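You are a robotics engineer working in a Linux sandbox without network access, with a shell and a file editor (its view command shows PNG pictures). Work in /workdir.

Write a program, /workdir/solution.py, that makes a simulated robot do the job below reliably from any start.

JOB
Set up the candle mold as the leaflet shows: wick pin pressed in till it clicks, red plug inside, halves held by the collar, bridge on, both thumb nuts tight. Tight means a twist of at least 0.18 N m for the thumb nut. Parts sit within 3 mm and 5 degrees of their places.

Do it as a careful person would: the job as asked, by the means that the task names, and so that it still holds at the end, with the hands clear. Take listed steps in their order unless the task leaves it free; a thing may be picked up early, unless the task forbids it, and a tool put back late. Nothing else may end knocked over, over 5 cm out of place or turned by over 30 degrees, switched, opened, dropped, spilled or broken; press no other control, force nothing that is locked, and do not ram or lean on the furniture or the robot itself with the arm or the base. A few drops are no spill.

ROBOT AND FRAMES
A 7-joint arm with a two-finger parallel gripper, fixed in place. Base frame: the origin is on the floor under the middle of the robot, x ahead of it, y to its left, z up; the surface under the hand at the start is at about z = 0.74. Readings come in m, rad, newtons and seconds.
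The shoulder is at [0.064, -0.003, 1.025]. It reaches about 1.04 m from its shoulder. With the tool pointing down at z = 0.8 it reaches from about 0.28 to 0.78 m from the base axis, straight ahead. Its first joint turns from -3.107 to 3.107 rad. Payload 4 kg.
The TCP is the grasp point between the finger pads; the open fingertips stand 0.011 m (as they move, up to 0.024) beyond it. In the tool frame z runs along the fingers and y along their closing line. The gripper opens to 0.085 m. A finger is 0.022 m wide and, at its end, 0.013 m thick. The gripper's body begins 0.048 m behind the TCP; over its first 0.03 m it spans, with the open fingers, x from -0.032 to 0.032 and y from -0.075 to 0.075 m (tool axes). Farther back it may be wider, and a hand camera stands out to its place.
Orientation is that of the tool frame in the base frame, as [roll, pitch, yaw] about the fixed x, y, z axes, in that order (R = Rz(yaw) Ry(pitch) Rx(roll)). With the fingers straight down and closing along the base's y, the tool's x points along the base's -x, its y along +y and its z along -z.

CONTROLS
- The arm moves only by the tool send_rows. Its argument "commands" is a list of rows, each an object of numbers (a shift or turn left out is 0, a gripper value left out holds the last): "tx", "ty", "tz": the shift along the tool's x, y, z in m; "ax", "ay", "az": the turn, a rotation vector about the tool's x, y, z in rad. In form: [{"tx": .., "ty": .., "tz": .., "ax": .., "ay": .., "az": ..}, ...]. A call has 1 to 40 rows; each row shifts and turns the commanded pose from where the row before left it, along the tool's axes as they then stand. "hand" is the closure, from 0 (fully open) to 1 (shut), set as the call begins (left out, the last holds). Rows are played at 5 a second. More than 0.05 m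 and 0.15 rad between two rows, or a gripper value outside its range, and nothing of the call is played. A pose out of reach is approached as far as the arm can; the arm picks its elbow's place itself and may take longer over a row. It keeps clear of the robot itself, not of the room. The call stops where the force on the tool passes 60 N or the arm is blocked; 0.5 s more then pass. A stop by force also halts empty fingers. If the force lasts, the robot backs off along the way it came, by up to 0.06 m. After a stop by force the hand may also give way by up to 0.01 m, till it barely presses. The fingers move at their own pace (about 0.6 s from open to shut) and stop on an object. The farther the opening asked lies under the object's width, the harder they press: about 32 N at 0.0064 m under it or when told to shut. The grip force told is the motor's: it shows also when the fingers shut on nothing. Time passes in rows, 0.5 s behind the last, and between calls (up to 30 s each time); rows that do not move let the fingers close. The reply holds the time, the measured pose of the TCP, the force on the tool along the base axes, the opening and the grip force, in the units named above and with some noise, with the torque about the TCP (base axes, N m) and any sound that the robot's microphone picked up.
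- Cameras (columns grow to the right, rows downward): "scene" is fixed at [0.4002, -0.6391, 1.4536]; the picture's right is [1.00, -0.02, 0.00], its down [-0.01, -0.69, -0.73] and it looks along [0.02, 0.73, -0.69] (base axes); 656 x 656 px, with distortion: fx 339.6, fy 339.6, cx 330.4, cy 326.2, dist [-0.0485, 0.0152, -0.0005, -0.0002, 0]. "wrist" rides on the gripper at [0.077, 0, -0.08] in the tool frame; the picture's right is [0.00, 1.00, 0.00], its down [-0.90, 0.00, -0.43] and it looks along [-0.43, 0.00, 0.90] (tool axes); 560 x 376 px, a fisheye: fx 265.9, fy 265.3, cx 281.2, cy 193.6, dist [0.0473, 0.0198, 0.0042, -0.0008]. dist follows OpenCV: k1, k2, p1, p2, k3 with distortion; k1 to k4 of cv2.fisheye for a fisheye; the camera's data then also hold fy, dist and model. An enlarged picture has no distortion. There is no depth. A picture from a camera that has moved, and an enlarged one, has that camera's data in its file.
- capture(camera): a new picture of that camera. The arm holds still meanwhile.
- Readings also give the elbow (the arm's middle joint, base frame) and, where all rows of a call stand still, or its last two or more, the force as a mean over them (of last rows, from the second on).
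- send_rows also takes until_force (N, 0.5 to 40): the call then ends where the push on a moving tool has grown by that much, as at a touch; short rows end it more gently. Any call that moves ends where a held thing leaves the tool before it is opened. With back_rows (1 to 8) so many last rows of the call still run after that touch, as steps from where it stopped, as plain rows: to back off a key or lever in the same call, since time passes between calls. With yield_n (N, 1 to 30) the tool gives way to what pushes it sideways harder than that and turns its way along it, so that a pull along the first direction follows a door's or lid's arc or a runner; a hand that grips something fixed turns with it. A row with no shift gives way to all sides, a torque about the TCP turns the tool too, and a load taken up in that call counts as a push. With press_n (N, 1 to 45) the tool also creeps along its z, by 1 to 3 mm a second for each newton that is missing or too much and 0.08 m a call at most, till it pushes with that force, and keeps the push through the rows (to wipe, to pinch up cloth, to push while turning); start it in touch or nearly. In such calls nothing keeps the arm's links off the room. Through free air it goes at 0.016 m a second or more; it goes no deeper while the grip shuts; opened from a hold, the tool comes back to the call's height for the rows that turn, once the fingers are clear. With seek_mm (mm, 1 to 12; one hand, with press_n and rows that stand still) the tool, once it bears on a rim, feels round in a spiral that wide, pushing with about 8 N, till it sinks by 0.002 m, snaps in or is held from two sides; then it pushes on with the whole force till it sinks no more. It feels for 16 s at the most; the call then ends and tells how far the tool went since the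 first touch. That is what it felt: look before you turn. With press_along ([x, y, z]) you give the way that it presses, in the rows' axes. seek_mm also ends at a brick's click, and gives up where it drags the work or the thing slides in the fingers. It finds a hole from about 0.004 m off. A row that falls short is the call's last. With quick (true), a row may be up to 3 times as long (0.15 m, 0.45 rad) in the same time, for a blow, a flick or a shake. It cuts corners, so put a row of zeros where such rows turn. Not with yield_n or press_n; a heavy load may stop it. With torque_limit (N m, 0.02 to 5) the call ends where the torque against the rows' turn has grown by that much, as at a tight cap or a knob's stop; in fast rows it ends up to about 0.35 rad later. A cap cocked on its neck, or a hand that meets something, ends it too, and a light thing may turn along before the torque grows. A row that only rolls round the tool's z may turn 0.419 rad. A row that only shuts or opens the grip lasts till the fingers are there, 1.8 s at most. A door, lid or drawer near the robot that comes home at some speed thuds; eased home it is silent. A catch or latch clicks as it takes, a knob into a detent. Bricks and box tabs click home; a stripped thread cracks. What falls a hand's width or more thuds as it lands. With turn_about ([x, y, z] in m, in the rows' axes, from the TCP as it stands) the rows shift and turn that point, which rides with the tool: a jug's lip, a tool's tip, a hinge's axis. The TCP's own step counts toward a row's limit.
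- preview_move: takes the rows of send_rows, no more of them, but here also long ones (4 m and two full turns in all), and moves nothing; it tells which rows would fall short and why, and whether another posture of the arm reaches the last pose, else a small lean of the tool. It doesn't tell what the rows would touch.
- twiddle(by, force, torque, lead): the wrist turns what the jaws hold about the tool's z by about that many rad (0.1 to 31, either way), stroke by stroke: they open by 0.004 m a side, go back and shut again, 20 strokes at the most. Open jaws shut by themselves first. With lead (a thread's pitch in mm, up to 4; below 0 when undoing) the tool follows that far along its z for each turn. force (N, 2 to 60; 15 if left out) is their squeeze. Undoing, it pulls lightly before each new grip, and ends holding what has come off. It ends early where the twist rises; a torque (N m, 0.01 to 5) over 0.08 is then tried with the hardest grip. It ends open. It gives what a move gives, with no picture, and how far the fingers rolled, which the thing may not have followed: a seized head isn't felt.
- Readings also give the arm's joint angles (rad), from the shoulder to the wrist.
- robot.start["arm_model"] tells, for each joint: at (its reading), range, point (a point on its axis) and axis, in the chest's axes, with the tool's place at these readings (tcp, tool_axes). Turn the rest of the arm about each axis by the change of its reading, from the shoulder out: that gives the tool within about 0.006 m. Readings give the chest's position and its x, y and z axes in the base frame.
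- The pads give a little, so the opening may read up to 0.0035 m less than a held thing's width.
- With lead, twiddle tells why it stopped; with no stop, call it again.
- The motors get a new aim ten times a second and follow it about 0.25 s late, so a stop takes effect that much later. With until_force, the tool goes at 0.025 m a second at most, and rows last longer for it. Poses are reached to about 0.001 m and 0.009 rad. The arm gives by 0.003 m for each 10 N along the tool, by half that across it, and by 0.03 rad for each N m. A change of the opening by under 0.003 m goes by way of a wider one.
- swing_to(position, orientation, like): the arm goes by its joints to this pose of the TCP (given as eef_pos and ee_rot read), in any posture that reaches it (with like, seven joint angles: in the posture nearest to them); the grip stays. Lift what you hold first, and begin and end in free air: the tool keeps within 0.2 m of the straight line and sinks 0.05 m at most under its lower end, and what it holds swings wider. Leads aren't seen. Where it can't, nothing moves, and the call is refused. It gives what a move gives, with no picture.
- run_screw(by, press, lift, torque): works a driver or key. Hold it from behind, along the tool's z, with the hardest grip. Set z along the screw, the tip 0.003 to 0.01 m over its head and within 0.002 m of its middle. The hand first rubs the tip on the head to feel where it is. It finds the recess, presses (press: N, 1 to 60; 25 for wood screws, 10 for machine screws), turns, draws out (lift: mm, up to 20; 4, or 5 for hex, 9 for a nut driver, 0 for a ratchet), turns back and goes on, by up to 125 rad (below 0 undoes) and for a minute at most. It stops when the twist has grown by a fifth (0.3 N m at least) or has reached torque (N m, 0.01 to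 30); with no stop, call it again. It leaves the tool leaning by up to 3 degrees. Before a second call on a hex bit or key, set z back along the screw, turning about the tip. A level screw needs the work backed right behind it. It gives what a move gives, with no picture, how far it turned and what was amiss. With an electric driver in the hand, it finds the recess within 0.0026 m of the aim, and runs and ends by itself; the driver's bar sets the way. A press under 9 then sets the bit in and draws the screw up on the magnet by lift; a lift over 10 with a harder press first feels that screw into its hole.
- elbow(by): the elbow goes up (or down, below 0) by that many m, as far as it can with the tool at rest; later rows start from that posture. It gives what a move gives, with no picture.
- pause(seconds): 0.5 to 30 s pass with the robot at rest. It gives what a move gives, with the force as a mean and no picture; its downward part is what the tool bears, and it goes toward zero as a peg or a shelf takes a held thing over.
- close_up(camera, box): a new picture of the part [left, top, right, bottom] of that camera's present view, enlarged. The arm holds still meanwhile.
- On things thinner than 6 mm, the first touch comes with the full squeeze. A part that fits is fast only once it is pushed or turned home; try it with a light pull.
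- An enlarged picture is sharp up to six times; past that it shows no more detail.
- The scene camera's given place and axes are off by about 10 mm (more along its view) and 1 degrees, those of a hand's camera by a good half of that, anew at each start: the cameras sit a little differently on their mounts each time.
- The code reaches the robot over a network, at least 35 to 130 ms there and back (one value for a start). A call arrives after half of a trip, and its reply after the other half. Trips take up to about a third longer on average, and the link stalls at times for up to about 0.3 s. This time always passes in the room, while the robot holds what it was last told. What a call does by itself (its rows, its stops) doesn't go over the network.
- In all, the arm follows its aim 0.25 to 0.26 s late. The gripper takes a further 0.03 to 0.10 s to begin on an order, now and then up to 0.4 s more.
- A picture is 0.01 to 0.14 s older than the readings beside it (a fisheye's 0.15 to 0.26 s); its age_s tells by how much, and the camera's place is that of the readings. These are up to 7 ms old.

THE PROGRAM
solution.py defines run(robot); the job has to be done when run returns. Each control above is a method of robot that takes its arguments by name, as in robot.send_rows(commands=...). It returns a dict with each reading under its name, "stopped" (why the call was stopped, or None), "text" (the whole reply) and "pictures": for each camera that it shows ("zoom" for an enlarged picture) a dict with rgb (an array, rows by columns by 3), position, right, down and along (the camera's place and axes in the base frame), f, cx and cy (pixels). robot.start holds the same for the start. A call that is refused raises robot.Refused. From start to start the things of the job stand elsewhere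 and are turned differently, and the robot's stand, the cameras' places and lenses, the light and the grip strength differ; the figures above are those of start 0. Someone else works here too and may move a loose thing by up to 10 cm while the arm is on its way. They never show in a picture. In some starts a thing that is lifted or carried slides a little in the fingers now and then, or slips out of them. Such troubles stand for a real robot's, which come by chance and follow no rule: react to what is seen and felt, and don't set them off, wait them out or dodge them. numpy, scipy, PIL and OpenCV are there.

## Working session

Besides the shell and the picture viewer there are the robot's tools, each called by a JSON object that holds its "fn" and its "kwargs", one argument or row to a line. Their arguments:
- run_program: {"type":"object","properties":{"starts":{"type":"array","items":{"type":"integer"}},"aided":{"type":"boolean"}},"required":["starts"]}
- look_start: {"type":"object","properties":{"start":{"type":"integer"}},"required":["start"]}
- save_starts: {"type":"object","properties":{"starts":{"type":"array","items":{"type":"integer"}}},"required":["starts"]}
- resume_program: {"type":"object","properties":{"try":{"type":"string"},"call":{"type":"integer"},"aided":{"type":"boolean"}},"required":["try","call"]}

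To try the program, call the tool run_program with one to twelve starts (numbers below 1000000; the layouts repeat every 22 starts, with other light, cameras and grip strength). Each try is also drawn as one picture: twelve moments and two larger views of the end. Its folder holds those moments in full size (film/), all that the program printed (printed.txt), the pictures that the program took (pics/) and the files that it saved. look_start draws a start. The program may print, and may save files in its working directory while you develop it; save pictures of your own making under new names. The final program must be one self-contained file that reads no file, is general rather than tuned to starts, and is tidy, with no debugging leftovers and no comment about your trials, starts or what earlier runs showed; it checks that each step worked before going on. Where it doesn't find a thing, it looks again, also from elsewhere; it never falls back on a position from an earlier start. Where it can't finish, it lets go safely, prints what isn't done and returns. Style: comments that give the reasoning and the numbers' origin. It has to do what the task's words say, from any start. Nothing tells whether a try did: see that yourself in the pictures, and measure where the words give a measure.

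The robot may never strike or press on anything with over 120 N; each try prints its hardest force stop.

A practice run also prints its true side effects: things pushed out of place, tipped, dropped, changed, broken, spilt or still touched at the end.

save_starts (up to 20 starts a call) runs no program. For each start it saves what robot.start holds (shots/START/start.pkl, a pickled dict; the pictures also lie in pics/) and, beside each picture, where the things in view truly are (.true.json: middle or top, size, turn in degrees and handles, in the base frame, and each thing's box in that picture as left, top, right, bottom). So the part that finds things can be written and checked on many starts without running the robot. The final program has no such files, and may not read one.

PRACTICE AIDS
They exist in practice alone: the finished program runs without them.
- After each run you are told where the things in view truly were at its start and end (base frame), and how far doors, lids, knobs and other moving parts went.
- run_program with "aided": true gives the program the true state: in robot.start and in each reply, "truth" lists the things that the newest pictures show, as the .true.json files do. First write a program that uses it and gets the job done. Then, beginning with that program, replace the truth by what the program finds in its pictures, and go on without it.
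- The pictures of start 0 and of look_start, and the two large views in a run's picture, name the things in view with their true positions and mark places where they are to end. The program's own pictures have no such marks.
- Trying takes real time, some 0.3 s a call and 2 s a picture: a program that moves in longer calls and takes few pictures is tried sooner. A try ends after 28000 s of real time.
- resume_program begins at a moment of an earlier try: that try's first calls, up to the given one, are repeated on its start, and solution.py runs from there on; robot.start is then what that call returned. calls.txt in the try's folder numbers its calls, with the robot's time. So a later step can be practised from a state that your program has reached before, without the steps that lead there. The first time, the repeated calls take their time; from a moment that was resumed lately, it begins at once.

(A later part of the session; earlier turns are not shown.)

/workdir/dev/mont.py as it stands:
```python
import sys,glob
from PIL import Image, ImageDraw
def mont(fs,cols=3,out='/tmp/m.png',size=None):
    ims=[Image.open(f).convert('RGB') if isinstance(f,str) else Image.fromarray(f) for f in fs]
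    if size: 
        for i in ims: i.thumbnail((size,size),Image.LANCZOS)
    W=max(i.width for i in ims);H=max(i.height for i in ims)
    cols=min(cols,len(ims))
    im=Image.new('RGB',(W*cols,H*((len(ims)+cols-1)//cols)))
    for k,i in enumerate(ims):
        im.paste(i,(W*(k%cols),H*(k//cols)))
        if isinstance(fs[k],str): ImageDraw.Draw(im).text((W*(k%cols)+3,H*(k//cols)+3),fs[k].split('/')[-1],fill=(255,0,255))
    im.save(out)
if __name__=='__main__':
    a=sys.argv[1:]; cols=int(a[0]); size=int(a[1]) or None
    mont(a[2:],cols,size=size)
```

```bash
cd /workdir/dev; cat p1_base.py p2_fit.py
```

```text
"""Sets up the candle mold: pin, plug, two halves, collar, bridge, two thumb nuts."""
import re
from collections import Counter, namedtuple
from itertools import product

import cv2
import numpy as np
from scipy.optimize import least_squares, minimize
from scipy.spatial import ConvexHull, cKDTree
from scipy.spatial.transform import Rotation

X, Y, Z = np.eye(3)
inv, norm = np.linalg.inv, np.linalg.norm


# ---------------------------------------------------------------- poses (4 x 4)

def pose(at=(0, 0, 0), turn=(0, 0, 0)):
    """The pose with its origin at `at`, turned by a rotation vector."""
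    T = np.eye(4)
    T[:3, :3], T[:3, 3] = Rotation.from_rotvec(turn).as_matrix(), at
    return T


def placed(T, at):
    """The pose turned like T with its origin at `at`."""
    return pose(at - T[:3, 3]) @ T


def swung(point, angle):
    """The turn about the upright through a point."""
    return pose(point, angle * Z) @ pose(-point)


def apply(T, points):
    return points @ T[:3, :3].T + T[:3, 3]


def rotvec(T):
    return Rotation.from_matrix(T[:3, :3]).as_rotvec()


def upending(direction):
    """The shortest turn that makes a direction point upward."""
    return pose(turn=Rotation.align_vectors([Z], [direction])[0].as_rotvec())


def hand(yaw, tilt=0.0):
    """Fingers down with the camera towards `yaw`; a tilt leans their tips that way too."""
    return pose(turn=yaw * Z) @ pose(turn=np.pi * X) @ pose(turn=tilt * Y)


def heading(T):
    """The yaw of a hand pose, read off its closing line, which a tilt leaves alone."""
    return np.arctan2(T[0, 1], -T[1, 1])


def levelled(T):
    return placed(hand(heading(T)), T[:3, 3])


def wrap(angle):
    return (angle + np.pi) % (2 * np.pi) - np.pi


# ---------------------------------------------------------------- the arm

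# From the arm model: first axis at shoulder height; upper arm, forearm, wrist to TCP.
SHOULDER, UPPER, FORE, WRIST = np.array([0.06, 0.0, 1.025]), 0.4208, 0.3144, 0.3095
REACH = 0.728           # the stretched arm's 0.735 m, less a slightly bent elbow
OPEN = 0.085


def azimuth(point):
    return np.arctan2(point[1], point[0] - SHOULDER[0])


def posture(T):
    """Shoulder-to-wrist span, bend of the wrist and last joint for a pose, elbow up."""
    wrist = T[:3, 3] - WRIST * T[:3, 2]
    span, az = norm(wrist - SHOULDER), azimuth(wrist)
    elbow = np.arccos(np.clip((span**2 - UPPER**2 - FORE**2) / (2 * UPPER * FORE), -1, 1))
    rise = np.arcsin((wrist - SHOULDER)[2] / span) - np.arctan2(
        UPPER * np.sin(elbow), FORE + UPPER * np.cos(elbow))
    forearm = np.array([np.cos(rise) * np.cos(az), np.cos(rise) * np.sin(az), np.sin(rise)])
    hinge = np.cross(forearm, T[:3, 2])
    bend = np.arccos(forearm @ T[:3, 2]) * np.sign(hinge @ [-np.sin(az), np.cos(az), 0])
    return span, bend, np.arctan2(hinge @ T[:3, 0], -hinge @ T[:3, 1])


def reachable(T, least_bend=0.3):
    """Within reach, the wrist bent clear of its flip, the joints short of their stops."""
    span, bend, roll = posture(T)
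    return 0.27 < span < REACH and least_bend < bend < 2.0 and abs(roll) < 2.85


def drawn_in(T):
    """T, moved towards the robot as far as it lies out of reach."""
    arm = T[:3, 3] - WRIST * T[:3, 2] - SHOULDER
    over = norm(arm[:2]) - np.sqrt((REACH - 0.002)**2 - arm[2]**2)
    return pose(-max(over, 0) * arm * [1, 1, 0] / norm(arm[:2])) @ T


def fingertip(width):
    """How far the tips stand beyond the TCP: they swing on links 57.5 mm long."""
    return -0.033 + np.sqrt(0.0575**2 - (width / 2 - 0.0057)**2)


class Arm:
    def __init__(self, robot):
        self.robot, self.clicked = robot, False
        self.read(robot.start if "eef_pos" in robot.start else robot.pause(seconds=0.5))

    def read(self, reply):
        """Takes in a reply, and tells why the call was stopped."""
        self.reply, self.width = reply, reply["gripper_width"]
        self.tool = pose(reply["eef_pos"], Rotation.from_euler("xyz", reply["ee_rot"]).as_rotvec())
        sound = reply["text"].partition("heard:")[2].partition("\n")[0]
        self.clicked |= "snap" in sound or "click" in sound
        return reply["stopped"] or ""

    def go(self, *way, step=0.04, still=0, **options):
        """Straight lines through the poses; `still` rows of rest follow. Tells why it stopped."""
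        rows, now = [], self.tool
        for goal in way:
            shift, turn = goal[:3, 3] - now[:3, 3], rotvec(inv(now) @ goal)
            count = int(max(norm(shift) / step, norm(turn) / 0.14)) + 1
            for _ in range(count):
                row = [*(shift / count @ now[:3, :3]), *(turn / count)]
                rows.append(dict(zip(("tx", "ty", "tz", "ax", "ay", "az"), map(float, row))))
                now = now @ pose(row[:3], row[3:])
        rows += [{"tx": 0.0}] * still
        for first in range(0, len(rows), 40):
            if stop := self.read(self.robot.send_rows(commands=rows[first:first + 40], **options)):
                return stop
        return ""

    def sweep(self, goal):
        """Poses from here to a goal that turn the way which keeps the last joint off its stop."""
        start = self.tool
        wanted = (posture(goal)[2] - self.reply["joint angles"][6]
                  + azimuth(goal[:3, 3]) - azimuth(start[:3, 3]))
        swing = wanted + wrap(heading(goal) - heading(start) - wanted)
        rest = rotvec(inv(start) @ pose(turn=-swing * Z) @ goal)
        shift = goal[:3, 3] - start[:3, 3]
        count = int(max(norm(shift) / 0.04, (abs(swing) + norm(rest)) / 0.135)) + 1
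        return [placed(pose(turn=t * swing * Z) @ start @ pose(turn=t * rest),
                       start[:3, 3] + t * shift) for t in np.arange(1, count + 1) / count]

    def grip(self, width):
        self.go(still=3, hand=closure(width))


def closure(width):
    return float(np.clip(1 - width / OPEN, 0, 1))


# ---------------------------------------------------------------- the hand's camera

MOUNT = pose([0.077, 0, -0.0794]) @ pose(turn=np.pi / 2 * Z) @ pose(turn=-0.445 * X)


def looking_at(point, distance, yaw, tilt):
    """The hand pose that shows a point 0.15 rad above the picture's middle, off the fingers."""
    T = hand(yaw, tilt)
    return placed(T, point - apply(T @ MOUNT, distance * np.array([0, -0.149, 0.989])))


class View:
    """One picture of the hand's camera, with the tool's pose at that moment."""

    def __init__(self, picture, tool):
        self.rgb = cv2.GaussianBlur(picture["rgb"].astype(np.float32), (0, 0), 0.8)
        self.tool, self.fisheye = tool, picture.get("dist")
        self.focal = np.array([picture["f"], picture.get("fy", picture["f"])])
        self.middle = np.array([picture["cx"], picture["cy"]])

    def project(self, points):
        """Pixels of points given in the camera's frame."""
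        flat = points[..., :2] / np.maximum(points[..., 2:], 1e-3)
        if self.fisheye is not None:
            r = norm(flat, axis=-1, keepdims=True) + 1e-9
            angle = np.arctan(r)
            flat = flat / r * angle * np.polyval([*self.fisheye[::-1], 1], angle**2)
        return self.middle + self.focal * flat


# ---------------------------------------------------------------- outlines and their fit
# An outline is an array with a row for each point: place, direction (the inside lies to its
# left, seen from above) and the RGB weights that are higher inside than outside.

BLUE, RED, YELLOW, WHITE = (-1, 0, 1), (1, -1, 0), (0, 1.3, -1.3), (-0.4, 0, 1)
BRASS, DARK, ANY = (0.3, 0, -1), (-0.7, -0.3, 0), (0, 0, 0)


def arc(radius, z, colour, at=(0, 0), span=np.pi, count=40):
    """A level arc that reaches `span` to either side of +x; a radius below 0 makes it a hole."""
    a = span * ((np.arange(count) + 0.5) * 2 / count - 1)
    out = np.c_[np.cos(a), np.sin(a), 0 * a]
    return np.c_[np.r_[at, z] + abs(radius) * out, np.sign(radius) * np.cross(Z, out),
                 np.tile(colour, (count, 1))]


def line(a, b, colour, count):
    t = (np.arange(count)[:, None] + 0.5) / count
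    along = np.subtract(b, a)
    return np.c_[a + t * along, np.tile([*along / norm(along), *colour], (count, 1))]


def box(x0, x1, y0, y1, z, colour, spacing):
    corners = np.array([(x0, y0, z), (x1, y0, z), (x1, y1, z), (x0, y1, z), (x0, y0, z)])
    return np.vstack([line(a, b, colour, int(norm(b - a) / spacing) + 2)
                      for a, b in zip(corners, corners[1:])])


def far(edges, eye, side=1):
    """The top edges whose wall faces away from the eye: they stand against the background."""
    wall = np.cross(edges[:, 3:6], Z)
    return edges[side * ((eye - edges[:, :3]) * wall).sum(1) < 0]


def prism(top, bottom, eye):
    """The silhouette of upright walls: their top on the far side, their bottom on the near."""
    low = top.copy()
    low[:, 2] = bottom
    return np.vstack([far(top, eye), far(low, eye, -1)])


def match(view, seen, edges, reach):
    """For an outline at pose `seen` in the camera's frame: the strongest edge across each point.

    Gives the points that have one, its pixel, its normal scaled to metres per pixel, and how
    many points lie in the picture at all.
    """
    points = apply(seen, edges[:, :3])
    pixel = view.project(points)
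    inside = ((pixel > 2) & (pixel < np.array(view.rgb.shape[1::-1]) - 3)).all(1)
    if not inside.any():
        return np.zeros((0, 3)), np.zeros((0, 2)), np.zeros((0, 2)), 0
    edges, points, pixel = edges[inside], points[inside], pixel[inside]
    along = view.project(apply(seen, edges[:, :3] + 1e-4 * edges[:, 3:6])) - pixel
    normal = np.c_[-along[:, 1], along[:, 0]] / norm(along, axis=1, keepdims=True)
    scale = points[:, 2:] / view.focal[0]
    limit = max(2.5, reach / np.median(scale))
    steps = np.arange(-limit - 1.5, limit + 1.6, 0.5)
    probe = (pixel[:, None] + steps[:, None] * normal[:, None]).astype(np.float32)
    profile = cv2.remap(view.rgb, probe, None, cv2.INTER_CUBIC, borderMode=cv2.BORDER_REPLICATE)
    change = profile[:, :-4] - profile[:, 4:]
    weights = edges[:, None, 6:]
    strength = np.where(weights.any(2), (change * weights).sum(2), norm(change, axis=2) / 2)
    best, each = strength[:, 1:-1].argmax(1) + 1, np.arange(len(edges))
    before, peak, after = (strength[each, best + k] for k in (-1, 0, 1))
    bend = np.minimum(before - 2 * peak + after, -1e-6)
    offset = steps[best + 2] + 0.25 * (before - after) / bend       # the top of a parabola
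    good = (peak > 5) & (peak >= before) & (peak >= after)    # the grain is 2 to 3 grey levels
    found = pixel + offset[:, None] * normal
    return edges[good, :3], found[good], (normal * scale)[good], len(edges)


def fit(views, outline, model, spread, reaches):
    """Fits parameters, of the given prior spread about 0, so that an outline meets the pictures.

    model(parameters, view) is the outline's pose in that camera's frame. Each round looks for
    edges within the next of the `reaches`. Gives the parameters and the share of the outline
    that ends within 0.3 mm of an edge.
    """
    free, values = np.flatnonzero(spread), np.zeros(len(spread))
    for reach in reaches:
        poses = [model(values, view) for view in views]
        matches = [match(view, seen, outline(inv(seen)[:3, 3]), reach)
                   for view, seen in zip(views, poses)]

        def gaps(guess):
            values[free] = guess * np.take(spread, free)
            return np.concatenate([
                ((view.project(apply(model(values, view), points)) - found) * normal).sum(1)
                for view, (points, found, normal, _) in zip(views, matches)])

        def cost(guess):
            # Cauchy's loss lets stray edges go; neighbours err alike, so 4 points count as one.
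            gap = gaps(guess) / (reach / 5)
            return np.r_[guess, np.sign(gap) * np.sqrt(np.log1p(gap**2)) * reach / 5 / 0.0002]

        best = least_squares(cost, values[free] / np.take(spread, free), max_nfev=12).x
        share = (abs(gaps(best)) < 0.0003).sum() / max(sum(m[3] for m in matches), 1)
    return values, share
```

```bash
cd /workdir/dev; cat p3_parts.py; cat tr1.py; cat devlog.py; cat build.sh; ls ../runs/040_start177; ls ../runs/040_start177/pics | head -50
```

```text
# ---------------------------------------------------------------- the parts
# Sizes are measured on enlarged pictures and by the fingers. A part's frame lies in the middle
# of its underside, the foot's on top of its plate with the posts along y.

PLATE, POST, SHOULDERS, STUDS = 0.0155, 0.052, 0.080, 0.1025
PIN_DEPTH = 0.011
ROUND = np.radians(np.arange(0, 360, 10))

# The middle of the pads, their closing line, the opening that they read, and a merit of its own.
Grip = namedtuple("Grip", "at across width bonus", defaults=(0.0,))


def both_ways(at, across, width, bonus=0.0):
    return [Grip(at, side * np.array(across), width, bonus) for side in (1, -1)]


def turned(profile, angles=np.arange(16) * np.pi / 8, y=0):
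    """The corners of a profile of (radius, z) in mm, turned about an upright axis."""
    corners = [(r * np.cos(a), r * np.sin(a) + y, z) for r, z in profile for a in angles]
    return np.array(corners) / 1e3


def block(*spans):
    return np.array(list(product(*spans))) / 1e3


def wall(inner, outer, height, span, count):
    angles = np.linspace(-span, span, 2 * count + 1)
    return [turned(product((inner, outer), (0, height)), angles[k:k + 3])
            for k in range(0, 2 * count, 2)]


class Part:
    """A kind of part. Each has a name, a height, the size of a picture that holds it, and:

    pieces: convex solids that make it up       marks: edges to search for when it stands upright
    outline(eye): edges to measure it by        held, seated: those that show in the hand, in place
    grips: those in which it can be put on      catches: others, to shift it or to stand it up
    """
    turns = [0]         # the yaws to search in
    alike = ROUND       # the turns that leave it the same
    flips = False       # whether it is the same upside down
    tilts = [0.0]       # of the hand that puts it on
    play = np.array([0.003, 0.0005, 0.002, 0.01, 0.04, 0.02])    # its shifts and turns in the hand
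    catches, last_grips, skirt = [], [], np.zeros((0, 3))

    def __init_subclass__(cls):
        """Fills the pieces with a cloud of points 5 mm apart, to keep the hand away from."""
        cls.corners = np.vstack(cls.pieces)
        between = np.vstack([(t * piece + (1 - t) * piece[:, None]).reshape(-1, 3)
                             for piece in cls.pieces for t in np.linspace(0, 0.5, 12)])
        spaced = np.unique(between // 0.005, axis=0, return_index=True)[1]
        cls.cloud = np.vstack([cls.corners, between[spaced], cls.skirt])

    @classmethod
    def held(cls, eye):
        return cls.outline(eye)

    seated = held


class Foot(Part):
    name, height, size = "foot", STUDS, 0.22
    turns = np.radians(np.arange(-90, 90, 4))
    # The posts alone can hide a part; the plate and its ring are low.
    pieces = [turned([(r, 0), (r, z)], y=y) for y in (-52, 52) for r, z in ((6, 80), (2.5, 102.5))]
    marks = box(-0.05, 0.05, -0.075, 0.075, 0, BLUE, 0.004)
    skirt = np.vstack([marks[:, :3], turned([(23.8, 6.5), (29.4, 6.5)], ROUND)])
    studs = np.vstack([arc(radius, z, ANY, (0, y), count=14) for y in (-POST, POST)
                       for radius, z in ((0.002, STUDS), (0.0056, SHOULDERS))])

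    @staticmethod
    def plate(eye):
        return far(Foot.marks, eye)

    @staticmethod
    def outline(eye):
        return np.vstack([Foot.plate(eye), Foot.studs])


class Pin(Part):
    name, height, size, colour = "wick pin", 0.115, 0.15, YELLOW
    pieces = [turned([(1.8, 0), (2.5, 1), (2.5, 110), (0.8, 115)])]
    marks = np.vstack([arc(0.0025, z, BRASS, count=12) for z in np.linspace(0.03, 0.105, 5)])
    grips = [Grip((0, 0, 0.0915), Y, 0.005)]
    catches = [Grip((0, 0, z), Y, 0.005, -0.03 * abs(z - 0.06)) for z in (0.104, 0.06, 0.03, 0.007)]
    tilts = [-0.5, -0.65]       # so the hand reaches farther and sees the pin from the side
    # A picture can't tell a slide along the pin from a swing of its end; a touch tells the slide.
    play = np.array([0, 0.0005, 0, 0.02, 0.03, 0])

    @staticmethod
    def sides(eye, low, high):
        side = np.cross(Z, eye) / norm(eye[:2]) * 0.0025
        return np.vstack([line(side + low * Z, side + high * Z, BRASS, 30),
                          line(high * Z - side, low * Z - side, BRASS, 30)])

    @staticmethod
    def outline(eye):
        return Pin.sides(eye, 0.018, 0.107)

    @staticmethod
    def held(eye):
        return np.vstack([Pin.sides(eye, 0.002, 0.07), far(arc(0.0025, 0.0005, BRASS), eye, -1)])

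    @staticmethod
    def upper_end(eye):
        return Pin.sides(eye, 0.07, 0.107)


class Plug(Part):
    name, height, size, colour, flips = "red plug", 0.018, 0.07, RED, True
    pieces = [turned([(16.5, 0), (18.5, 2), (18.5, 16), (16.5, 18)])]
    marks = arc(0.0184, 0.0154, RED, count=60)
    hole = arc(-0.0031, 0.0165, ANY, count=16)
    grips = [Grip((0, 0, 0.015), Y, 0.037)]
    catches = both_ways((0, 0, 0.009), Z, 0.018)

    @staticmethod
    def outline(eye):
        return np.vstack([prism(Plug.marks, 0.002, eye), far(Plug.hole, eye)])


class Half(Part):
    """Its x points from the middle of the round to the apex of the wall."""
    name, height, size, colour = "mold half", 0.080, 0.12, WHITE
    turns, alike = ROUND, [0]
    pieces = wall(19.5, 22.8, 80, np.pi / 2, 5) + [
        block((0.5, 3.5), (side * 22, side * 30.6), (0, 47.3)) for side in (-1, 1)]
    marks = np.vstack([arc(radius, 0.080, WHITE, span=1.53) for radius in (0.0228, -0.0192)])
    edges = np.vstack([marks, box(0.0005, 0.0035, 0.0235, 0.0306, 0.0473, WHITE, 0.002),
                       box(0.0005, 0.0035, -0.0306, -0.0235, 0.0473, WHITE, 0.002),
                       line((0.0004, 0.0226, 0.080), (0.0004, 0.0194, 0.080), WHITE, 5),
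                       line((0.0004, -0.0194, 0.080), (0.0004, -0.0226, 0.080), WHITE, 5)])
    # Above the flanges; the camera sees more of it from the hollow side. The last is held half a
    # finger behind the split, so that the fingers pass the one in place.
    grips, last_grips = ([Grip((x, 0, 0.064), Y, 0.0457, 0.003), Grip((x, 0, 0.064), -Y, 0.0457)]
                         for x in (0.003, 0.0115))
    # By the flanges; askew, as it lies rocked over on its back; by the wall.
    catches = both_ways((0.002, 0, 0.03), Y, 0.061)
    catches += [grip for a in (-0.6, -0.3, 0.3, 0.6) for grip in both_ways(
        (0.004, 0.011 * np.sin(a), 0.064), (-np.sin(a), np.cos(a), 0), 0.044, -0.003 * abs(a))]
    catches += [grip for a in np.linspace(-0.9, 0.9, 7) for grip in both_ways(
        (0.019 * np.cos(a), 0.019 * np.sin(a), 0.068), (np.cos(a), np.sin(a), 0), 0.009)]

    @staticmethod
    def outline(eye):
        return Half.edges

    @staticmethod
    def held(eye):
        """Under the hand the rim mirrors the dark gripper, and may be darker than what's behind."""
        return np.c_[Half.edges[:, :6], Half.edges[:, 6:] * (Half.edges[:, 2:3] < 0.05)]


class Collar(Part):
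    name, height, size, colour, flips = "collar", 0.018, 0.09, YELLOW, True
    pieces = wall(23.8, 29, 18, np.pi, 12)
    rim = arc(0.029, 0.0175, YELLOW, count=60)
    marks = np.vstack([rim, arc(-0.0235, 0.0165, YELLOW)])
    grips = [Grip((0, 0, 0.013), Y, 0.058)]
    catches = both_ways((0.0255, 0, 0.013), X, 0.008) + both_ways((0.026, 0, 0.009), Z, 0.018)

    @staticmethod
    def outline(eye):
        return prism(Collar.marks, 0.001, eye)

    @staticmethod
    def seated(eye):
        return prism(Collar.rim, 0.001, eye)


class Bridge(Part):
    name, height, size, colour, flips = "bridge", 0.012, 0.18, DARK, True
    turns, alike = Foot.turns, [0, np.pi]
    pieces = [block((-66, 66), (-10, 10), (0, 12))]
    marks = box(-0.066, 0.066, -0.01, 0.01, 0.0115, DARK, 0.004)
    holes = np.vstack([arc(-0.0035, 0.012, ANY, (x, 0), count=12) for x in (-POST, 0, POST)])
    grips = [Grip((0, 0, 0.011), Y, 0.020)]
    # Off its middle; on its side, by its upper 7 mm.
    catches = [grip for x in (-0.04, 0, 0.04)
               for y, across, width in ((0, Y, 0.020), (0.011, Z, 0.012))
               for grip in both_ways((x, y, 0.006), across, width, -0.01 * abs(x))]

    @staticmethod
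    def outline(eye):
        return np.vstack([prism(Bridge.marks, 0.0005, eye), Bridge.holes])


class Nut(Part):
    name, height, size, colour = "thumb nut", 0.016, 0.06, YELLOW
    pieces = [turned([(7.2, 0), (7.2, 6)]), turned([(13, 6), (14, 7), (14, 15), (13, 16)])]
    # The top mirrors the lamps, at times to white; the dark hole tells it from the beads.
    marks = np.vstack([arc(0.0135, 0.013, YELLOW), arc(0.003, 0.014, DARK, count=12)])
    grips = [Grip((0, 0, 0.0135), Y, 0.0278)]
    catches = both_ways((0, 0, 0.008), Z, 0.016)

    @staticmethod
    def outline(eye):
        return np.vstack([arc(0.01295, 0.016, ANY), arc(-0.00437, 0.016, ANY, count=20)])


class Thing:
    """A part of some kind at a pose."""

    def __init__(self, kind, at, inspected=False):
        self.kind, self.pose, self.inspected = kind, at, inspected

    def cloud(self):
        return apply(self.pose, self.kind.cloud)

    def middle(self):
        return self.cloud().mean(0)

    def upright(self):
        return self.pose[2, 2] > 0.995


# ---------------------------------------------------------------- the hand on a part

# Tilted back farther, the camera meets the table; forward, the gripper's body does. The range
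# is just over a quarter turn, which stands a lying part up.
BACK, FORWARD = -0.6, 1.0


def opening(grip):
    """8.5 mm to spare at each finger, and room for the camera to see between them."""
    return max(grip.width + 0.017, 0.028)


def gripping(part, grip, tilt):
    """The tool's pose for a grip on the part at this pose; the pads' middle is 8 mm up the tips."""
    y = part[:3, :3] @ grip.across
    tool = hand(np.arctan2(y[0], -y[1])) @ pose(turn=-np.arcsin(y[2]) * X) @ pose(turn=tilt * Y)
    return placed(tool, apply(part, np.array(grip.at))) @ pose((0.008 - fingertip(grip.width)) * Z)


def tilt_of(grasp, up):
    """The hand's tilt once the direction `up` of the part that it holds so points upward."""
    return np.arctan2(grasp[:3, 0] @ up, -grasp[:3, 2] @ up)


def rests(kind, grasp, up):
    """The ways to lay a part down from a grasp, as (quarter turns still due, what points up)."""
    across = grasp[:3, 1]
    if kind is Bridge and abs(across[2]) > 0.7:
        # No tilt turns it flat; leant sideways well past its balance at 0.54 rad, it falls flat.
        yield 0, np.cos(0.75) * up + np.sin(0.75) * across
    side = np.cross(Z, across)
    ups = [up] if kind is Pin else [Z, -Z, up]
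    if norm(side) > 0.5 and kind is not Bridge:
        ups[-1:] = side / norm(side), -side / norm(side)
    for up in ups:
        if abs(across @ up) < 0.4 and BACK - 0.01 < tilt_of(grasp, up) < FORWARD + 0.01:
            yield 1 - (abs(up[2]) if kind.flips else up[2]), up


def off_the_table(kind, grasp, width, ups):
    """The grasp, shifted till the fingertips stay 0.8 mm over the underside either way up."""
    tips = np.array([(x, 0, fingertip(width)) for x in (-0.011, 0.011)])
    for up in ups:
        short = (kind.corners @ up).min() + 0.0008 - (apply(grasp, tips) @ up).min()
        grasp = pose(max(short, 0) * up) @ grasp
    return grasp


def hand_blocks(width):
    """The half of the hand at y > 0, as boxes from their lowest to their highest corner."""
    side, tip = width / 2, fingertip(width)
    return np.array([((-0.011, side, tip - 0.037), (0.011, side + 0.016, tip)),     # finger
                     ((-0.02, -0.02, -0.06), (0.02, side + 0.034, tip - 0.037)),     # its links
                     ((-0.034, -0.02, -0.2), (0.034, 0.075, -0.046)),                # body
                     ((-0.05, -0.02, -0.2), (0.05, 0.05, -0.078)),                   # wrist
                     ((-0.06, -0.02, -0.37), (0.06, 0.06, -0.2)),                    # its joint
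                     ((0, -0.02, -0.2), (0.095, 0.03, -0.065))])                     # camera


def hand_corners(width):
    corners = np.vstack([list(product(*box.T)) for box in hand_blocks(width)])
    return np.vstack([corners, corners * (1, -1, 1)])


def clearance(tool, width, tops):
    """The room that the hand has, coming straight down to a pose between things with these tops."""
    # Seen from above, no part of the hand lies over 0.1 m from its axis.
    off, axis = (tops - tool[:3, 3])[:, :2], -0.37 * tool[:2, 2]
    along = np.clip(off @ axis / (axis @ axis + 1e-9), 0, 1)
    tops = tops[norm(off - np.outer(along, axis), axis=1) < 0.11]
    columns = (tops - np.arange(0, 0.12, 0.01)[:, None, None] * Z).reshape(-1, 3)
    points = apply(inv(tool), columns[columns[:, 2] > tool[2, 3] - 0.04]).T
    points[1] = abs(points[1])
    return min(np.maximum(low - points, points - high).max(0).min(initial=1)
               for low, high in hand_blocks(width)[..., None])
import sys,re,pickle,glob,time
import numpy as np
np.set_printoptions(precision=3,suppress=True,linewidth=200)
TR=[]
def note(*a):
    if a[0]=='traces': TR.append(a[2:])
for f in('p1_base','p2_fit','p3_parts','p4_eyes','p5_job'): exec(open(f+'.py').read())
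K={'mold plug':Plug,'mold half':Half,'mold collar':Collar,'wick bridge':Bridge,'thumb nut':Nut,'wick pin':Pin}
KN={k.name:k for k in K.values()}
def centre_of(kind): return kind.height/2*Z+0.0115*X*(kind is Half)
def vw(L,i):
    r=L[i][2]; p=dict(list(r['pictures'].values())[0]); p['rgb']=cv2.imdecode(p['rgb'],1)
    j=i
    while 'eef_pos' not in L[j][2]: j-=1
    r=L[j][2]; return View(p,pose(r['eef_pos'],Rotation.from_euler('xyz',r['ee_rot']).as_rotvec()))
def things(L,idx):
    tr={(t['name'],*np.round(t['centre'],2)):t for i in idx for t in L[i][2]['truth']}.values()
    return [(t,Thing(K[t['name']],pose(t['centre'],np.radians(t['yaw'])*Z)@pose(-centre_of(K[t['name']])))) for t in tr if t['name'] in K]
def setup(d):
    L=pickle.load(open(d+'/log.pkl','rb')); txt=open(d+'/notes.txt').read()
    nc=int(re.search(r'\[(\d+) t=\d+\] calib',txt)[1])
    ft=[t for l in L for t in l[2].get('truth',[]) if t['name']=='mold foot'][0]
    j=Bench.__new__(Bench); e=j.eyes=Eyes.__new__(Eyes)
    j.foot,_=e.calibrate([vw(L,i) for i in range(nc+1) if L[i][0]=='close_up'],pose((*ft['centre'][:2],0.7555),np.radians(ft['yaw']+90)*Z)); j.table=j.foot[2,3]-PLATE
    return L,txt,nc,j
if __name__=='__main__':
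  for d in sys.argv[1:]:
    d='/workdir/runs/'+d; L,txt,nc,j=setup(d)
    caps=[i for i in range(nc,len(L)) if L[i][0]=='capture']
    j.first_look=([vw(L,i) for i in caps[:6]],[Thing(Foot,j.foot)]+[t for _,t in things(L,caps[:6])])
    seen=set()
    for m in re.finditer(r'\[(\d+) t=\d+\] traces ([a-z ]+) [\[\d]',txt):
        idx=[i for i in caps if i<=int(m[1])][-6:]; kind=KN[m[2]]
        if idx[0] in seen: continue
        seen.add(idx[0])
        th=things(L,idx); fallen=[t for t,x in th if x.kind is kind and (t['tilt']>4 or kind.height<.05)]
        known=[Thing(Foot,j.foot)]+[x for t,x in th if not any(t is f for f in fallen)]
        lost=[i for i in range(idx[0]) if 'eef_pos' in L[i][2] and L[i][2]['gripper_width']<.002]
        j.unsure={kind:np.array(L[lost[-1]][2]['eef_pos'])} if lost else {}
        j.last_look=[vw(L,i) for i in idx]; TR.clear(); t0=time.time(); P=list(j.traces(kind,known))
        print(d[-7:],m[1],kind.name,' '.join('%.3f%s'%(s,'*' if any(norm(p[:2]-f['centre'][:2])<.05 for f in fallen) else '') for (s,_),p in zip(TR,P)),'n=%d'%len(fallen),'%.1fs'%(time.time()-t0),flush=True)


# ---- dev only
import pickle as _pk, time as _tm, traceback as _tb
np.set_printoptions(precision=2, suppress=True, linewidth=200)
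_P=None; _INJ=[]
class _Proxy:
    def __init__(s, robot):
        s._r=robot; s.start=robot.start; s.Refused=robot.Refused; s.log=[]; s.t=0; s.f=open('notes.txt','w'); s.truth=[]; s._add('start',{},robot.start)
    def _add(s,name,kw,r):
        r=dict(r); r['pictures']={k:{**v,'rgb':cv2.imencode('.jpg',v['rgb'],[cv2.IMWRITE_JPEG_QUALITY,97,cv2.IMWRITE_JPEG_SAMPLING_FACTOR,cv2.IMWRITE_JPEG_SAMPLING_FACTOR_444])[1]} for k,v in (r.get('pictures') or {}).items()}
        s.t=r.get('t',s.t); s.log.append((name,kw,r))
        if r['pictures']: s.truth=r.get('truth') or []
    def __getattr__(s,name):
        f=getattr(s._r,name)
        def call(**kw):
            if name=='send_rows' and _INJ and _job.held and len(kw['commands'][0])>1:
                for inj in _INJ:
                    if inj[0]==_job.held.kind.name:
                        if inj[1] in [q.name for q in _tb.extract_stack()]: inj[2]-=1
                        if inj[2]<0:
                            _INJ.remove(inj); k=max(1,int(len(kw['commands'])*inj[3])); k2={**kw,'commands':kw['commands'][:k]}
                            r=f(**k2); s._add(name,k2,r)
                            if r['stopped'] and 'left the tool' in r['stopped']: return r
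                            s.f.write('    ## drop %s at %s\n'%(inj,np.round(r['eef_pos'],3)))
                            for k2 in (dict(commands=[{'tx':0.}]*2,hand=closure(r['gripper_width']+.012)),dict(commands=[{'tx':0.}]*4,hand=1.0)):
                                r=f(**k2); s._add(name,k2,r)
                            return {**r,'stopped':'the held thing left the tool'} if r['gripper_width']<.002 else r
                        break
            r=f(**kw); s._add(name,kw,r)
            L=[l[:170] for l in r['text'].split('\n') if 'out of reach' in l or 'heard' in l or 'rolled' in l]
            if r.get('stopped') and 'changed by as much' not in r['stopped']: L.append('STOP '+r['stopped'][:170])
            if L: s.f.write('    !! [%d t=%.0f] %s\n'%(len(s.log)-1,s.t,L)); s.f.flush()
            return r
        return call
_notes=[]
def note(*a):
    a=list(a); extra=''; n=len(_P.log)-1
    if len(a)>3 and isinstance(a[-3],View):
        v,T,o=a[-3:]; a=a[:-3]; seen=inv(v.tool@_job.eyes.mount)@T
        im=np.clip(v.rgb,0,255).astype(np.uint8)[...,::-1].copy()
        for p in v.project(apply(seen,o(inv(seen)[:3,3])[:,:3])):
            if abs(p).max()<2000: cv2.circle(im,tuple(np.rint(p*16).astype(int)),20,(0,255,0),-1,cv2.LINE_AA,4)
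        cv2.imwrite('n%03d_%s.jpg'%(n,a[0]),im)
        _notes.append((n,a,T,v.tool,_job.eyes.mount))
        nm={'red plug':'mold plug','collar':'mold collar','bridge':'wick bridge'}.get(a[1],a[1]) if isinstance(a[1],str) else {'foot':'mold foot','tip':'wick pin'}[a[0]]
        c={'mold plug':.009*Z,'mold half':.04*Z+.0115*X,'mold collar':.009*Z,'wick bridge':.006*Z,'thumb nut':.008*Z,'wick pin':(.0575-.006*(a[0]=='tip'))*Z,'mold foot':.0435*Z}[nm]
        e=[(apply(T,c)-t['centre'],t.get('tilt')) for t in _P.truth if t['name']==nm]
        if e: e=min(e,key=lambda q:norm(q[0])); extra=' | err %s tilt %.1f/%s'%((e[0]*1e3).round(1),np.degrees(np.arccos(min(T[2,2],1))),e[1])
    _P.f.write('[%d t=%.0f] '%(n,_P.t)+' '.join('%.3f'%x if isinstance(x,(float,np.floating)) else str(x).replace('\n','') for x in a)+extra+'\n'); _P.f.flush()
_run=run; _init=Job.__init__
def _keep(s,robot):
    global _job; _job=s; _init(s,robot)
Job.__init__=_keep
def run(robot):
    global _P; _P=_Proxy(robot)
    _scenario(np.random.default_rng(int(robot.start['pictures']['wrist']['rgb'].astype(np.int64).sum()) if robot.start.get('pictures') else 0))
    try: _run(_P)
    except Exception: _P.f.write(_tb.format_exc()); raise
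    finally: _P.f.close(); _pk.dump(_P.log,open('log.pkl','wb')); _pk.dump(_notes,open('notes.pkl','wb'))
#!/bin/bash
cd /workdir/dev
if [ "$1" = final ]; then cat p1_base.py p2_fit.py p3_parts.py p4_eyes.py p5_job.py | grep -v '# dev$' > ../solution.py
else cat p1_base.py p2_fit.py p3_parts.py p4_eyes.py p5_job.py devlog.py scen.py > ../solution.py; fi
python3 -c "exec(open('../solution.py').read())" && wc -l ../solution.py
calls.txt
film
film.png
log.pkl
n036_foot.jpg
n057_foot.jpg
n079_sight.jpg
n083_sight.jpg
n097_foot.jpg
n118_sight.jpg
n122_sight.jpg
n132_foot.jpg
n134_hold.jpg
n138_hold.jpg
n151_tip.jpg
n154_sight.jpg
n158_sight.jpg
n163_hold.jpg
n166_foot.jpg
n168_hold.jpg
n180_sits.jpg
n190_located.jpg
n200_edged.jpg
n200_located.jpg
n210_located.jpg
n220_located.jpg
n230_located.jpg
n234_foot.jpg
n239_sits.jpg
n245_sits.jpg
n271_located.jpg
n281_located.jpg
n291_located.jpg
n301_located.jpg
n311_located.jpg
n315_foot.jpg
n321_sits.jpg
n326_sits.jpg
n353_located.jpg
n363_located.jpg
n373_located.jpg
n383_located.jpg
n393_located.jpg
n397_foot.jpg
n402_sits.jpg
n407_sits.jpg
n433_located.jpg
n443_located.jpg
n453_edged.jpg
n453_located.jpg
n463_edged.jpg
n463_located.jpg
n473_located.jpg
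n477_foot.jpg
n482_sits.jpg
n487_sits.jpg
n513_located.jpg
n523_located.jpg
n533_located.jpg
n543_located.jpg
n553_located.jpg
n557_foot.jpg
n562_sits.jpg
n567_sits.jpg
n593_located.jpg
n603_edged.jpg
n603_located.jpg
n613_located.jpg
n623_located.jpg
n633_located.jpg
n637_foot.jpg
n642_sits.jpg
n647_sits.jpg
n673_located.jpg
n683_edged.jpg
n683_located.jpg
n693_edged.jpg
n693_located.jpg
n703_located.jpg
n713_located.jpg
n717_foot.jpg
n722_sits.jpg
n727_sits.jpg
n753_located.jpg
n763_located.jpg
n773_located.jpg
n783_located.jpg
n793_located.jpg
notes.pkl
notes.txt
pics
printed.txt
solution.py
000_scene.json
000_scene.png
000_wrist.json
000_wrist.png
001_wrist.json
001_wrist.png
007_wrist.json
007_wrist.png
010_zoom.json
010_zoom.png
012_zoom.json
012_zoom.png
015_zoom.json
015_zoom.png
017_zoom.json
017_zoom.png
020_zoom.json
020_zoom.png
023_wrist.json
023_wrist.png
025_wrist.json
025_wrist.png
027_wrist.json
027_wrist.png
030_wrist.json
030_wrist.png
032_wrist.json
032_wrist.png
034_wrist.json
034_wrist.png
037_wrist.json
037_wrist.png
039_wrist.json
039_wrist.png
045_zoom.json
045_zoom.png
047_wrist.json
047_wrist.png
050_wrist.json
050_wrist.png
052_wrist.json
052_wrist.png
054_wrist.json
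054_wrist.png
057_wrist.json
057_wrist.png
059_wrist.json
059_wrist.png
061_wrist.json
061_wrist.png
```

```bash
cd /workdir/dev; sed -n 290,546p p5_job.py
```

```text
                if share > 0.35:
                    found = edged
                    there = all(norm(Thing(kind, found).middle() - other.middle()) > 0.008
                                for other in known if other.kind is kind)
            thing = Thing(kind, found, inspected=True)
            note("views", kind.name, near)  # dev
            note("located", kind.name, contrast, self.eyes.margin, found[2, :3], views[len(views) // 2], found, lambda eye: kind.corners)  # dev
            if not there:
                return None
            near, before = thing.middle(), near
            if norm(near - before) < 0.035:     # else the pictures may have cut it off
                break
        if thing.upright():
            at, floor = found[:3, 3], self.floor(found[None, :3, 3])[0]
            thing.pose = pose((*at[:2], at[2] if at[2] > floor + 0.004 else floor),
                              np.arctan2(found[1, 0], found[0, 0]) * Z)
        elif kind.alike is ROUND:       # spun till its y lies level, for the fingers to close along
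            thing.pose = found @ pose(turn=np.arctan2(found[2, 1], found[2, 0]) * Z)
        thing.pose[2, 3] += max(self.table - thing.cloud()[:, 2].min(), 0)
        self.loose = [other for other in self.loose
                      if other.kind is not kind or norm((other.middle() - near)[:2]) > 0.02]
        self.loose.append(thing)
        self.sweep_up([thing])
        return thing

    def find(self, kind, count):
        """The things of a kind to choose from, of which so many are still to be put on.

        A tall part that stands is the right way up; a flat one that has fallen needs a closer look.
        """
        def of_kind():
            return [thing for thing in self.loose if thing.kind is kind]

        trust = (kind.height > 0.05 or kind not in self.unsure) and self.misses[kind] % 3 < 2
        sure = [thing for thing in of_kind() if trust or thing.inspected]
        others = self.built() + [thing for thing in self.loose if thing.kind is not kind]
        looked = []
        while len(sure) < count and len(looked) < 5:
            looked.append(self.trace(kind, others + sure, looked))
            if thing := self.inspect(kind, looked[-1], others + sure):
                sure.append(thing)
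        if len(sure) == count:
            self.loose = [thing for thing in self.loose if thing.kind is not kind] + sure
        if not of_kind():
            self.misses[kind] += 1
            raise Setback(f"no {kind.name} is to be seen")
        # One that has fallen onto the foot is in the other's way.
        on_foot = [thing for thing in sure
                   if apart(thing.cloud(), self.foot[None, :3, 3]).min() < 0.045]
        return on_foot or sure or of_kind()

    def sight(self, thing, reach, views=None):
        """Measures a standing thing closely. It may have been moved since it was last seen."""
        kind, lean = thing.kind, 0.04 if views else 0
        aim = apply(thing.pose, 0.7 * kind.height * Z)
        views = views or [self.eyes.zoom(aim, kind.size + 2 * reach)]
        along = 0.0003 if kind is Pin and not lean else reach   # one view doesn't tell its distance
        spread = [along, reach, 0, lean, lean, 0.1 * (len(kind.turns) > 1)]
        found, share = self.eyes.measure(
            views, kind.outline, thing.pose, spread, reach, kind.height / 2)
        note("sight", kind.name, share, (found - thing.pose)[:3, 3] * 1e3, views[-1], found, kind.outline)  # dev
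        if share < 0.35:
            self.misses[kind] += 1
            raise Setback(f"the {kind.name} isn't where it was")
        thing.pose = found

    # ---- taking and leaving

    def room(self, tool, width, tops):
        """The room round the hand at a pose, up to 8 mm; -1 if the arm doesn't reach it."""
        if not all(reachable(pose(z * Z) @ tool, least_bend=-0.25) for z in (0, 0.025)):
            return -1
        corners = apply(tool, hand_corners(width))
        over = (corners[:, 2] - self.floor(corners)).min() + 0.001
        return min(clearance(tool, width, tops), over if over < 0 else 0.008)

    def merit(self, tool, room):
        """Room for the hand counts most; then a bent wrist, as a straight one makes the elbow swing
        out; then a short turn."""
        _, bend, roll = posture(tool)
        turn = abs(roll - self.arm.reply["joint angles"][6])
        return room - 0.02 * (room < 0) - 0.006 * (bend < 0.3) - 0.0005 * turn

    def plans(self, thing, own, grips, tilts, skew=0.0):
        """Each way to take a thing. Laying it down costs as much as 7 mm of room, and so does each
        quarter turn that it needs after that."""
        kind, others = thing.kind, self.tops(self.besides(thing))
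        tops, low = np.vstack([others, thing.cloud()]), thing.cloud()[:, 2].min()
        for turn, grip, tilt in product(kind.alike, grips, tilts):
            part = thing.pose @ pose(turn=turn * Z)
            at, roll = apply(part, np.array(grip.at)), abs(part[2, :3] @ grip.across)
            if roll > 0.72 or at[2] < low + 0.0005:
                continue
            grasp = inv(part) @ gripping(part, grip, tilt)
            if any(grip is each for each in own) and (
                    -0.75 < tilt_of(grasp, Z) < -0.4 if kind is Pin
                    else thing.upright() and abs(tilt) < 0.01):
                due, up = -1, Z
            else:
                due, up = min(rests(kind, grasp, part[2, :3]), key=lambda rest: rest[0],
                              default=(3, part[2, :3]))
            swing = swung(at, skew)
            tool = swing @ part @ off_the_table(kind, grasp, grip.width, (part[2, :3], up))
            for width in (opening(grip), grip.width + 0.006):       # 3 mm a side will do at a pinch
                width = min(width + 0.04 * abs(skew), OPEN)
                if (room := self.room(tool, width, tops)) > 0:
                    break
            if room > 0 and (clearance(tool, grip.width - 0.006, others) < 0
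                             or skew and apart(others, apply(swing, thing.cloud())).min() < 0.003):
                room = -0.003       # the fingers would shut on a neighbour, or swing it into one
            failed = sum(norm((tool - other) * [1, 1, 1, 20]) < 0.4 for other in self.tried)
            merit = (self.merit(tool, room) + grip.bonus
                     - 0.007 * (due + 1) - 0.002 * abs(tilt) - 0.01 * roll - 0.005 * failed)
            yield Plan(merit, room, width, thing, part, grip, inv(part) @ tool, swing,
                       up if due >= 0 else None)

    def shoves(self, thing):
        """Each way to push a part 5 cm along with the shut fingers, as (merit, tool, stroke)."""
        cloud, middle = thing.cloud(), thing.middle()
        others, low = self.tops(self.besides(thing)), cloud[:, 2].min()
        tops = np.vstack([others, cloud])
        walls = others[abs(others[:, 2] - low - 0.021) < 0.019]     # 2 to 40 mm over its underside
        for angle in ROUND[::2]:
            way = pose(turn=angle * Z)[:3, 0]
            # The part may slide along what it leans on, but not into it.
            if any(apart(cloud + by * way, walls).min() < 0.003 for by in (0.015, 0.03, 0.05)):
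                continue
            end = middle + 0.05 * way       # best in the open, and mid-way in the arm's reach
            gain = min(apart(end[None], others)[0], 0.06) - 0.1 * abs(end[0] - 0.55)
            # The shut tips are 26 mm across: they start 6 mm behind the part and 3 mm up its side.
            behind = middle + (((cloud - middle) @ way).min() - 0.019) * way
            for yaw, tilt, side in product(ROUND[::9], (-0.3, 0, 0.3), (-0.009, 0, 0.009)):
                tips = np.r_[behind[:2], low + 0.003 + 0.01 * abs(tilt)] + side * np.cross(Z, way)
                tool = placed(hand(angle + yaw, tilt), tips) @ pose(-fingertip(0) * Z)
                room = self.room(tool, 0, tops)
                if room > 0:
                    room = min(room, *(self.room(pose(along * way) @ tool, 0, others)
                                       for along in (0.025, 0.05)))
                if room > 0:
                    yield self.merit(tool, room) + 0.2 * (gain - abs(side)), tool, 0.05 * way

    def shove(self, thing):
        """Pushes a part out from where the fingers don't get round it. Tells if there was a way."""
        best = max(self.shoves(thing), key=lambda shove: shove[0], default=None)
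        if best is None or thing.kind is Pin and thing.upright():
            return False
        _, tool, stroke = best
        note("shove", thing.kind.name, best[0], tool[:3, 3], tool[:3, 2], stroke * 1e3)  # dev
        self.unsure[thing.kind], self.tried = thing.middle(), []
        self.travel(tool, hand=1.0)
        self.sink(tool)
        self.go(pose(stroke) @ tool, step=0.004, until_force=3)
        thing.pose = pose((self.arm.tool - tool)[:3, 3]) @ thing.pose
        self.move(pose(-0.1 * stroke) @ self.arm.tool)
        self.rise()
        return True

    def pick(self, kind, count):
        """Takes a part in one of its own grips. One that has fallen over, is hemmed in or stands
        too far off is first turned and laid down where the hand gets at it."""
        things, own = self.find(kind, count), count == 1 and kind.last_grips or kind.grips
        grips, tilts = kind.grips + kind.last_grips + kind.catches, np.linspace(BACK, FORWARD, 9)
        for _ in range(6):
            plans = [plan for thing in things for plan in self.plans(thing, own, own, kind.tilts)]
            if not any(plan.up is None and plan.merit > 0 for plan in plans):
                plans += [plan for thing in things for plan in self.plans(thing, own, grips, tilts)]
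            if not any(plan.room > 0 for plan in plans):
                # Where a long part lies crosswise, only a hand turned askew gains reach by tilting.
                plans += [plan for thing, skew in product(things, (-0.5, 0.5))
                          for plan in self.plans(thing, [], grips, tilts, skew)]
            plan = max(plans, key=lambda plan: plan.merit)
            thing, known = plan.thing, False
            # The hand's boxes are some 3 mm too large; each grasp that fails asks for more room.
            if plan.room > 0.003 * (len(self.tried) - 1) or not self.shove(thing):
                self.take(plan)
                if plan.up is None:
                    return
                stood = thing.upright()
                self.set_down(plan.up)
                known = stood or kind is Half and thing.upright()
            things = [thing]
            if not known:
                things = [self.inspect(kind, thing.middle(), self.besides(thing))]
                if not things[0]:
                    raise Setback(f"the {kind.name} has rolled away")
        raise Setback(f"the {kind.name} can't be stood up")

    def take(self, plan):
        thing = plan.thing
        kind, thing.pose = thing.kind, plan.pose
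        note("take", kind.name, plan.merit, thing.pose[:3, 3], "tilt", tilt_of(thing.pose @ plan.grasp, Z), plan.grip, plan.up)  # dev
        if plan.merit < -0.5:
            raise Setback(f"the {kind.name} is out of reach")
        self.opening, standing = plan.opening, thing.upright()
        self.tried.append(thing.pose @ plan.grasp)

        def over(gap):
            """The grasp, raised till the fingertips are so far over the part."""
            tool = thing.pose @ plan.grasp
            return pose((thing.cloud()[:, 2].max() + gap + 0.024 - tool[2, 3]) * Z) @ tool

        self.travel(over(0.05), hand=closure(self.opening))
        if standing:
            self.sight(thing, 0.008, kind is Pin and self.two_views(thing.middle(), Pin.size))
            self.travel(over(0.05))
            self.sink(over(0.012))
            self.move(still=1)
            self.sight(thing, 0.004)
        else:
            self.sink(over(0.012))
        self.settle(over(0.012))
        # In any but the part's own grip the tips may graze the table, so they feel the last bit;
        # for a lying pin they have to.
        own = standing and plan.up is None
        short = pose(0.003 * (not own) * Z) @ thing.pose @ plan.grasp
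        self.sink(short)
        self.settle(short, 0.015 * Z)
        if not own:
            self.lower(0.009 if kind is Pin and not standing else 0.003, force=2)
        self.arm.grip(0)
        note("shut", kind.name, self.arm.width)  # dev
        self.least = max(0.002, own * (plan.grip.width - 0.005))
        if not self.least < self.arm.width < plan.grip.width + (0.003 if own else 0.008):
            self.misses[kind] += 1
            raise Setback(f"the fingers missed the {kind.name}")
        thing.pose = plan.swing @ thing.pose
        self.held, self.hold, self.plan = thing, inv(self.arm.tool) @ thing.pose, plan
        self.tried = []
        if own and kind is not Pin:     # the fingers have centred and squared it, while it stands
            self.check_hold([0.001, 0.002, 0, 0, 0, 0.03], 0.003)

    def check_hold(self, spread=None, reach=0.005):
        """Measures how the part sits in the fingers: it may slide and tip between the pads."""
        kind, part = self.held.kind, self.arm.tool @ self.hold
        view = self.eyes.zoom(apply(part, 0.5 * kind.height * Z), kind.size)
        spread = np.multiply(spread or kind.play, [1, 1, 1, 1, 1, len(kind.turns) > 1])
        (found, share), (farther, better) = (
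            self.eyes.measure([view], kind.held, part, times * spread, times * reach,
                              kind.grips[0].at[2]) for times in (1, 3))
        found, share = (farther, better) if better > share + 0.15 else (found, share)
        note("hold", kind.name, share, better, (inv(part) @ found)[:3, 3] * 1e3, np.degrees(rotvec(inv(part) @ found)), view, found, kind.held)  # dev
        if share > 0.44:        # a fit to the edges of a neighbour gets up to 0.4
            self.hold = inv(self.arm.tool) @ found

    def carrying(self, part):
        return part @ inv(self.hold)

    def free_spot(self, up):
        """A pose on the table near by for the held part, where the hand can take it up again."""
        kind, here = self.held.kind, self.arm.tool[:3, 3]
        tops = self.tops(self.besides(self.held))
        lying = Thing(kind, upending(up))
        lying = pose(-np.r_[lying.middle()[:2], lying.cloud()[:, 2].min()]) @ lying.pose
        spots = np.array([(x, self.foot[1, 3] + y, self.table) for x in np.arange(0.44, 0.72, 0.03)
                          for y in np.arange(-0.33, 0.34, 0.03)])
        # Up to 0.67 m from the shoulder the hand comes straight down, with reach to spare.
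        spots = spots[norm((spots - SHOULDER)[:, :2], axis=1) < 0.67]
```

```bash
cd /workdir/runs/040_start177/pics; python3 /workdir/dev/mont.py 3 560 020_zoom.png 023_wrist.png 025_wrist.png 027_wrist.png 030_wrist.png 032_wrist.png 034_wrist.png 037_wrist.png 039_wrist.png
```

```text
(no output)
```

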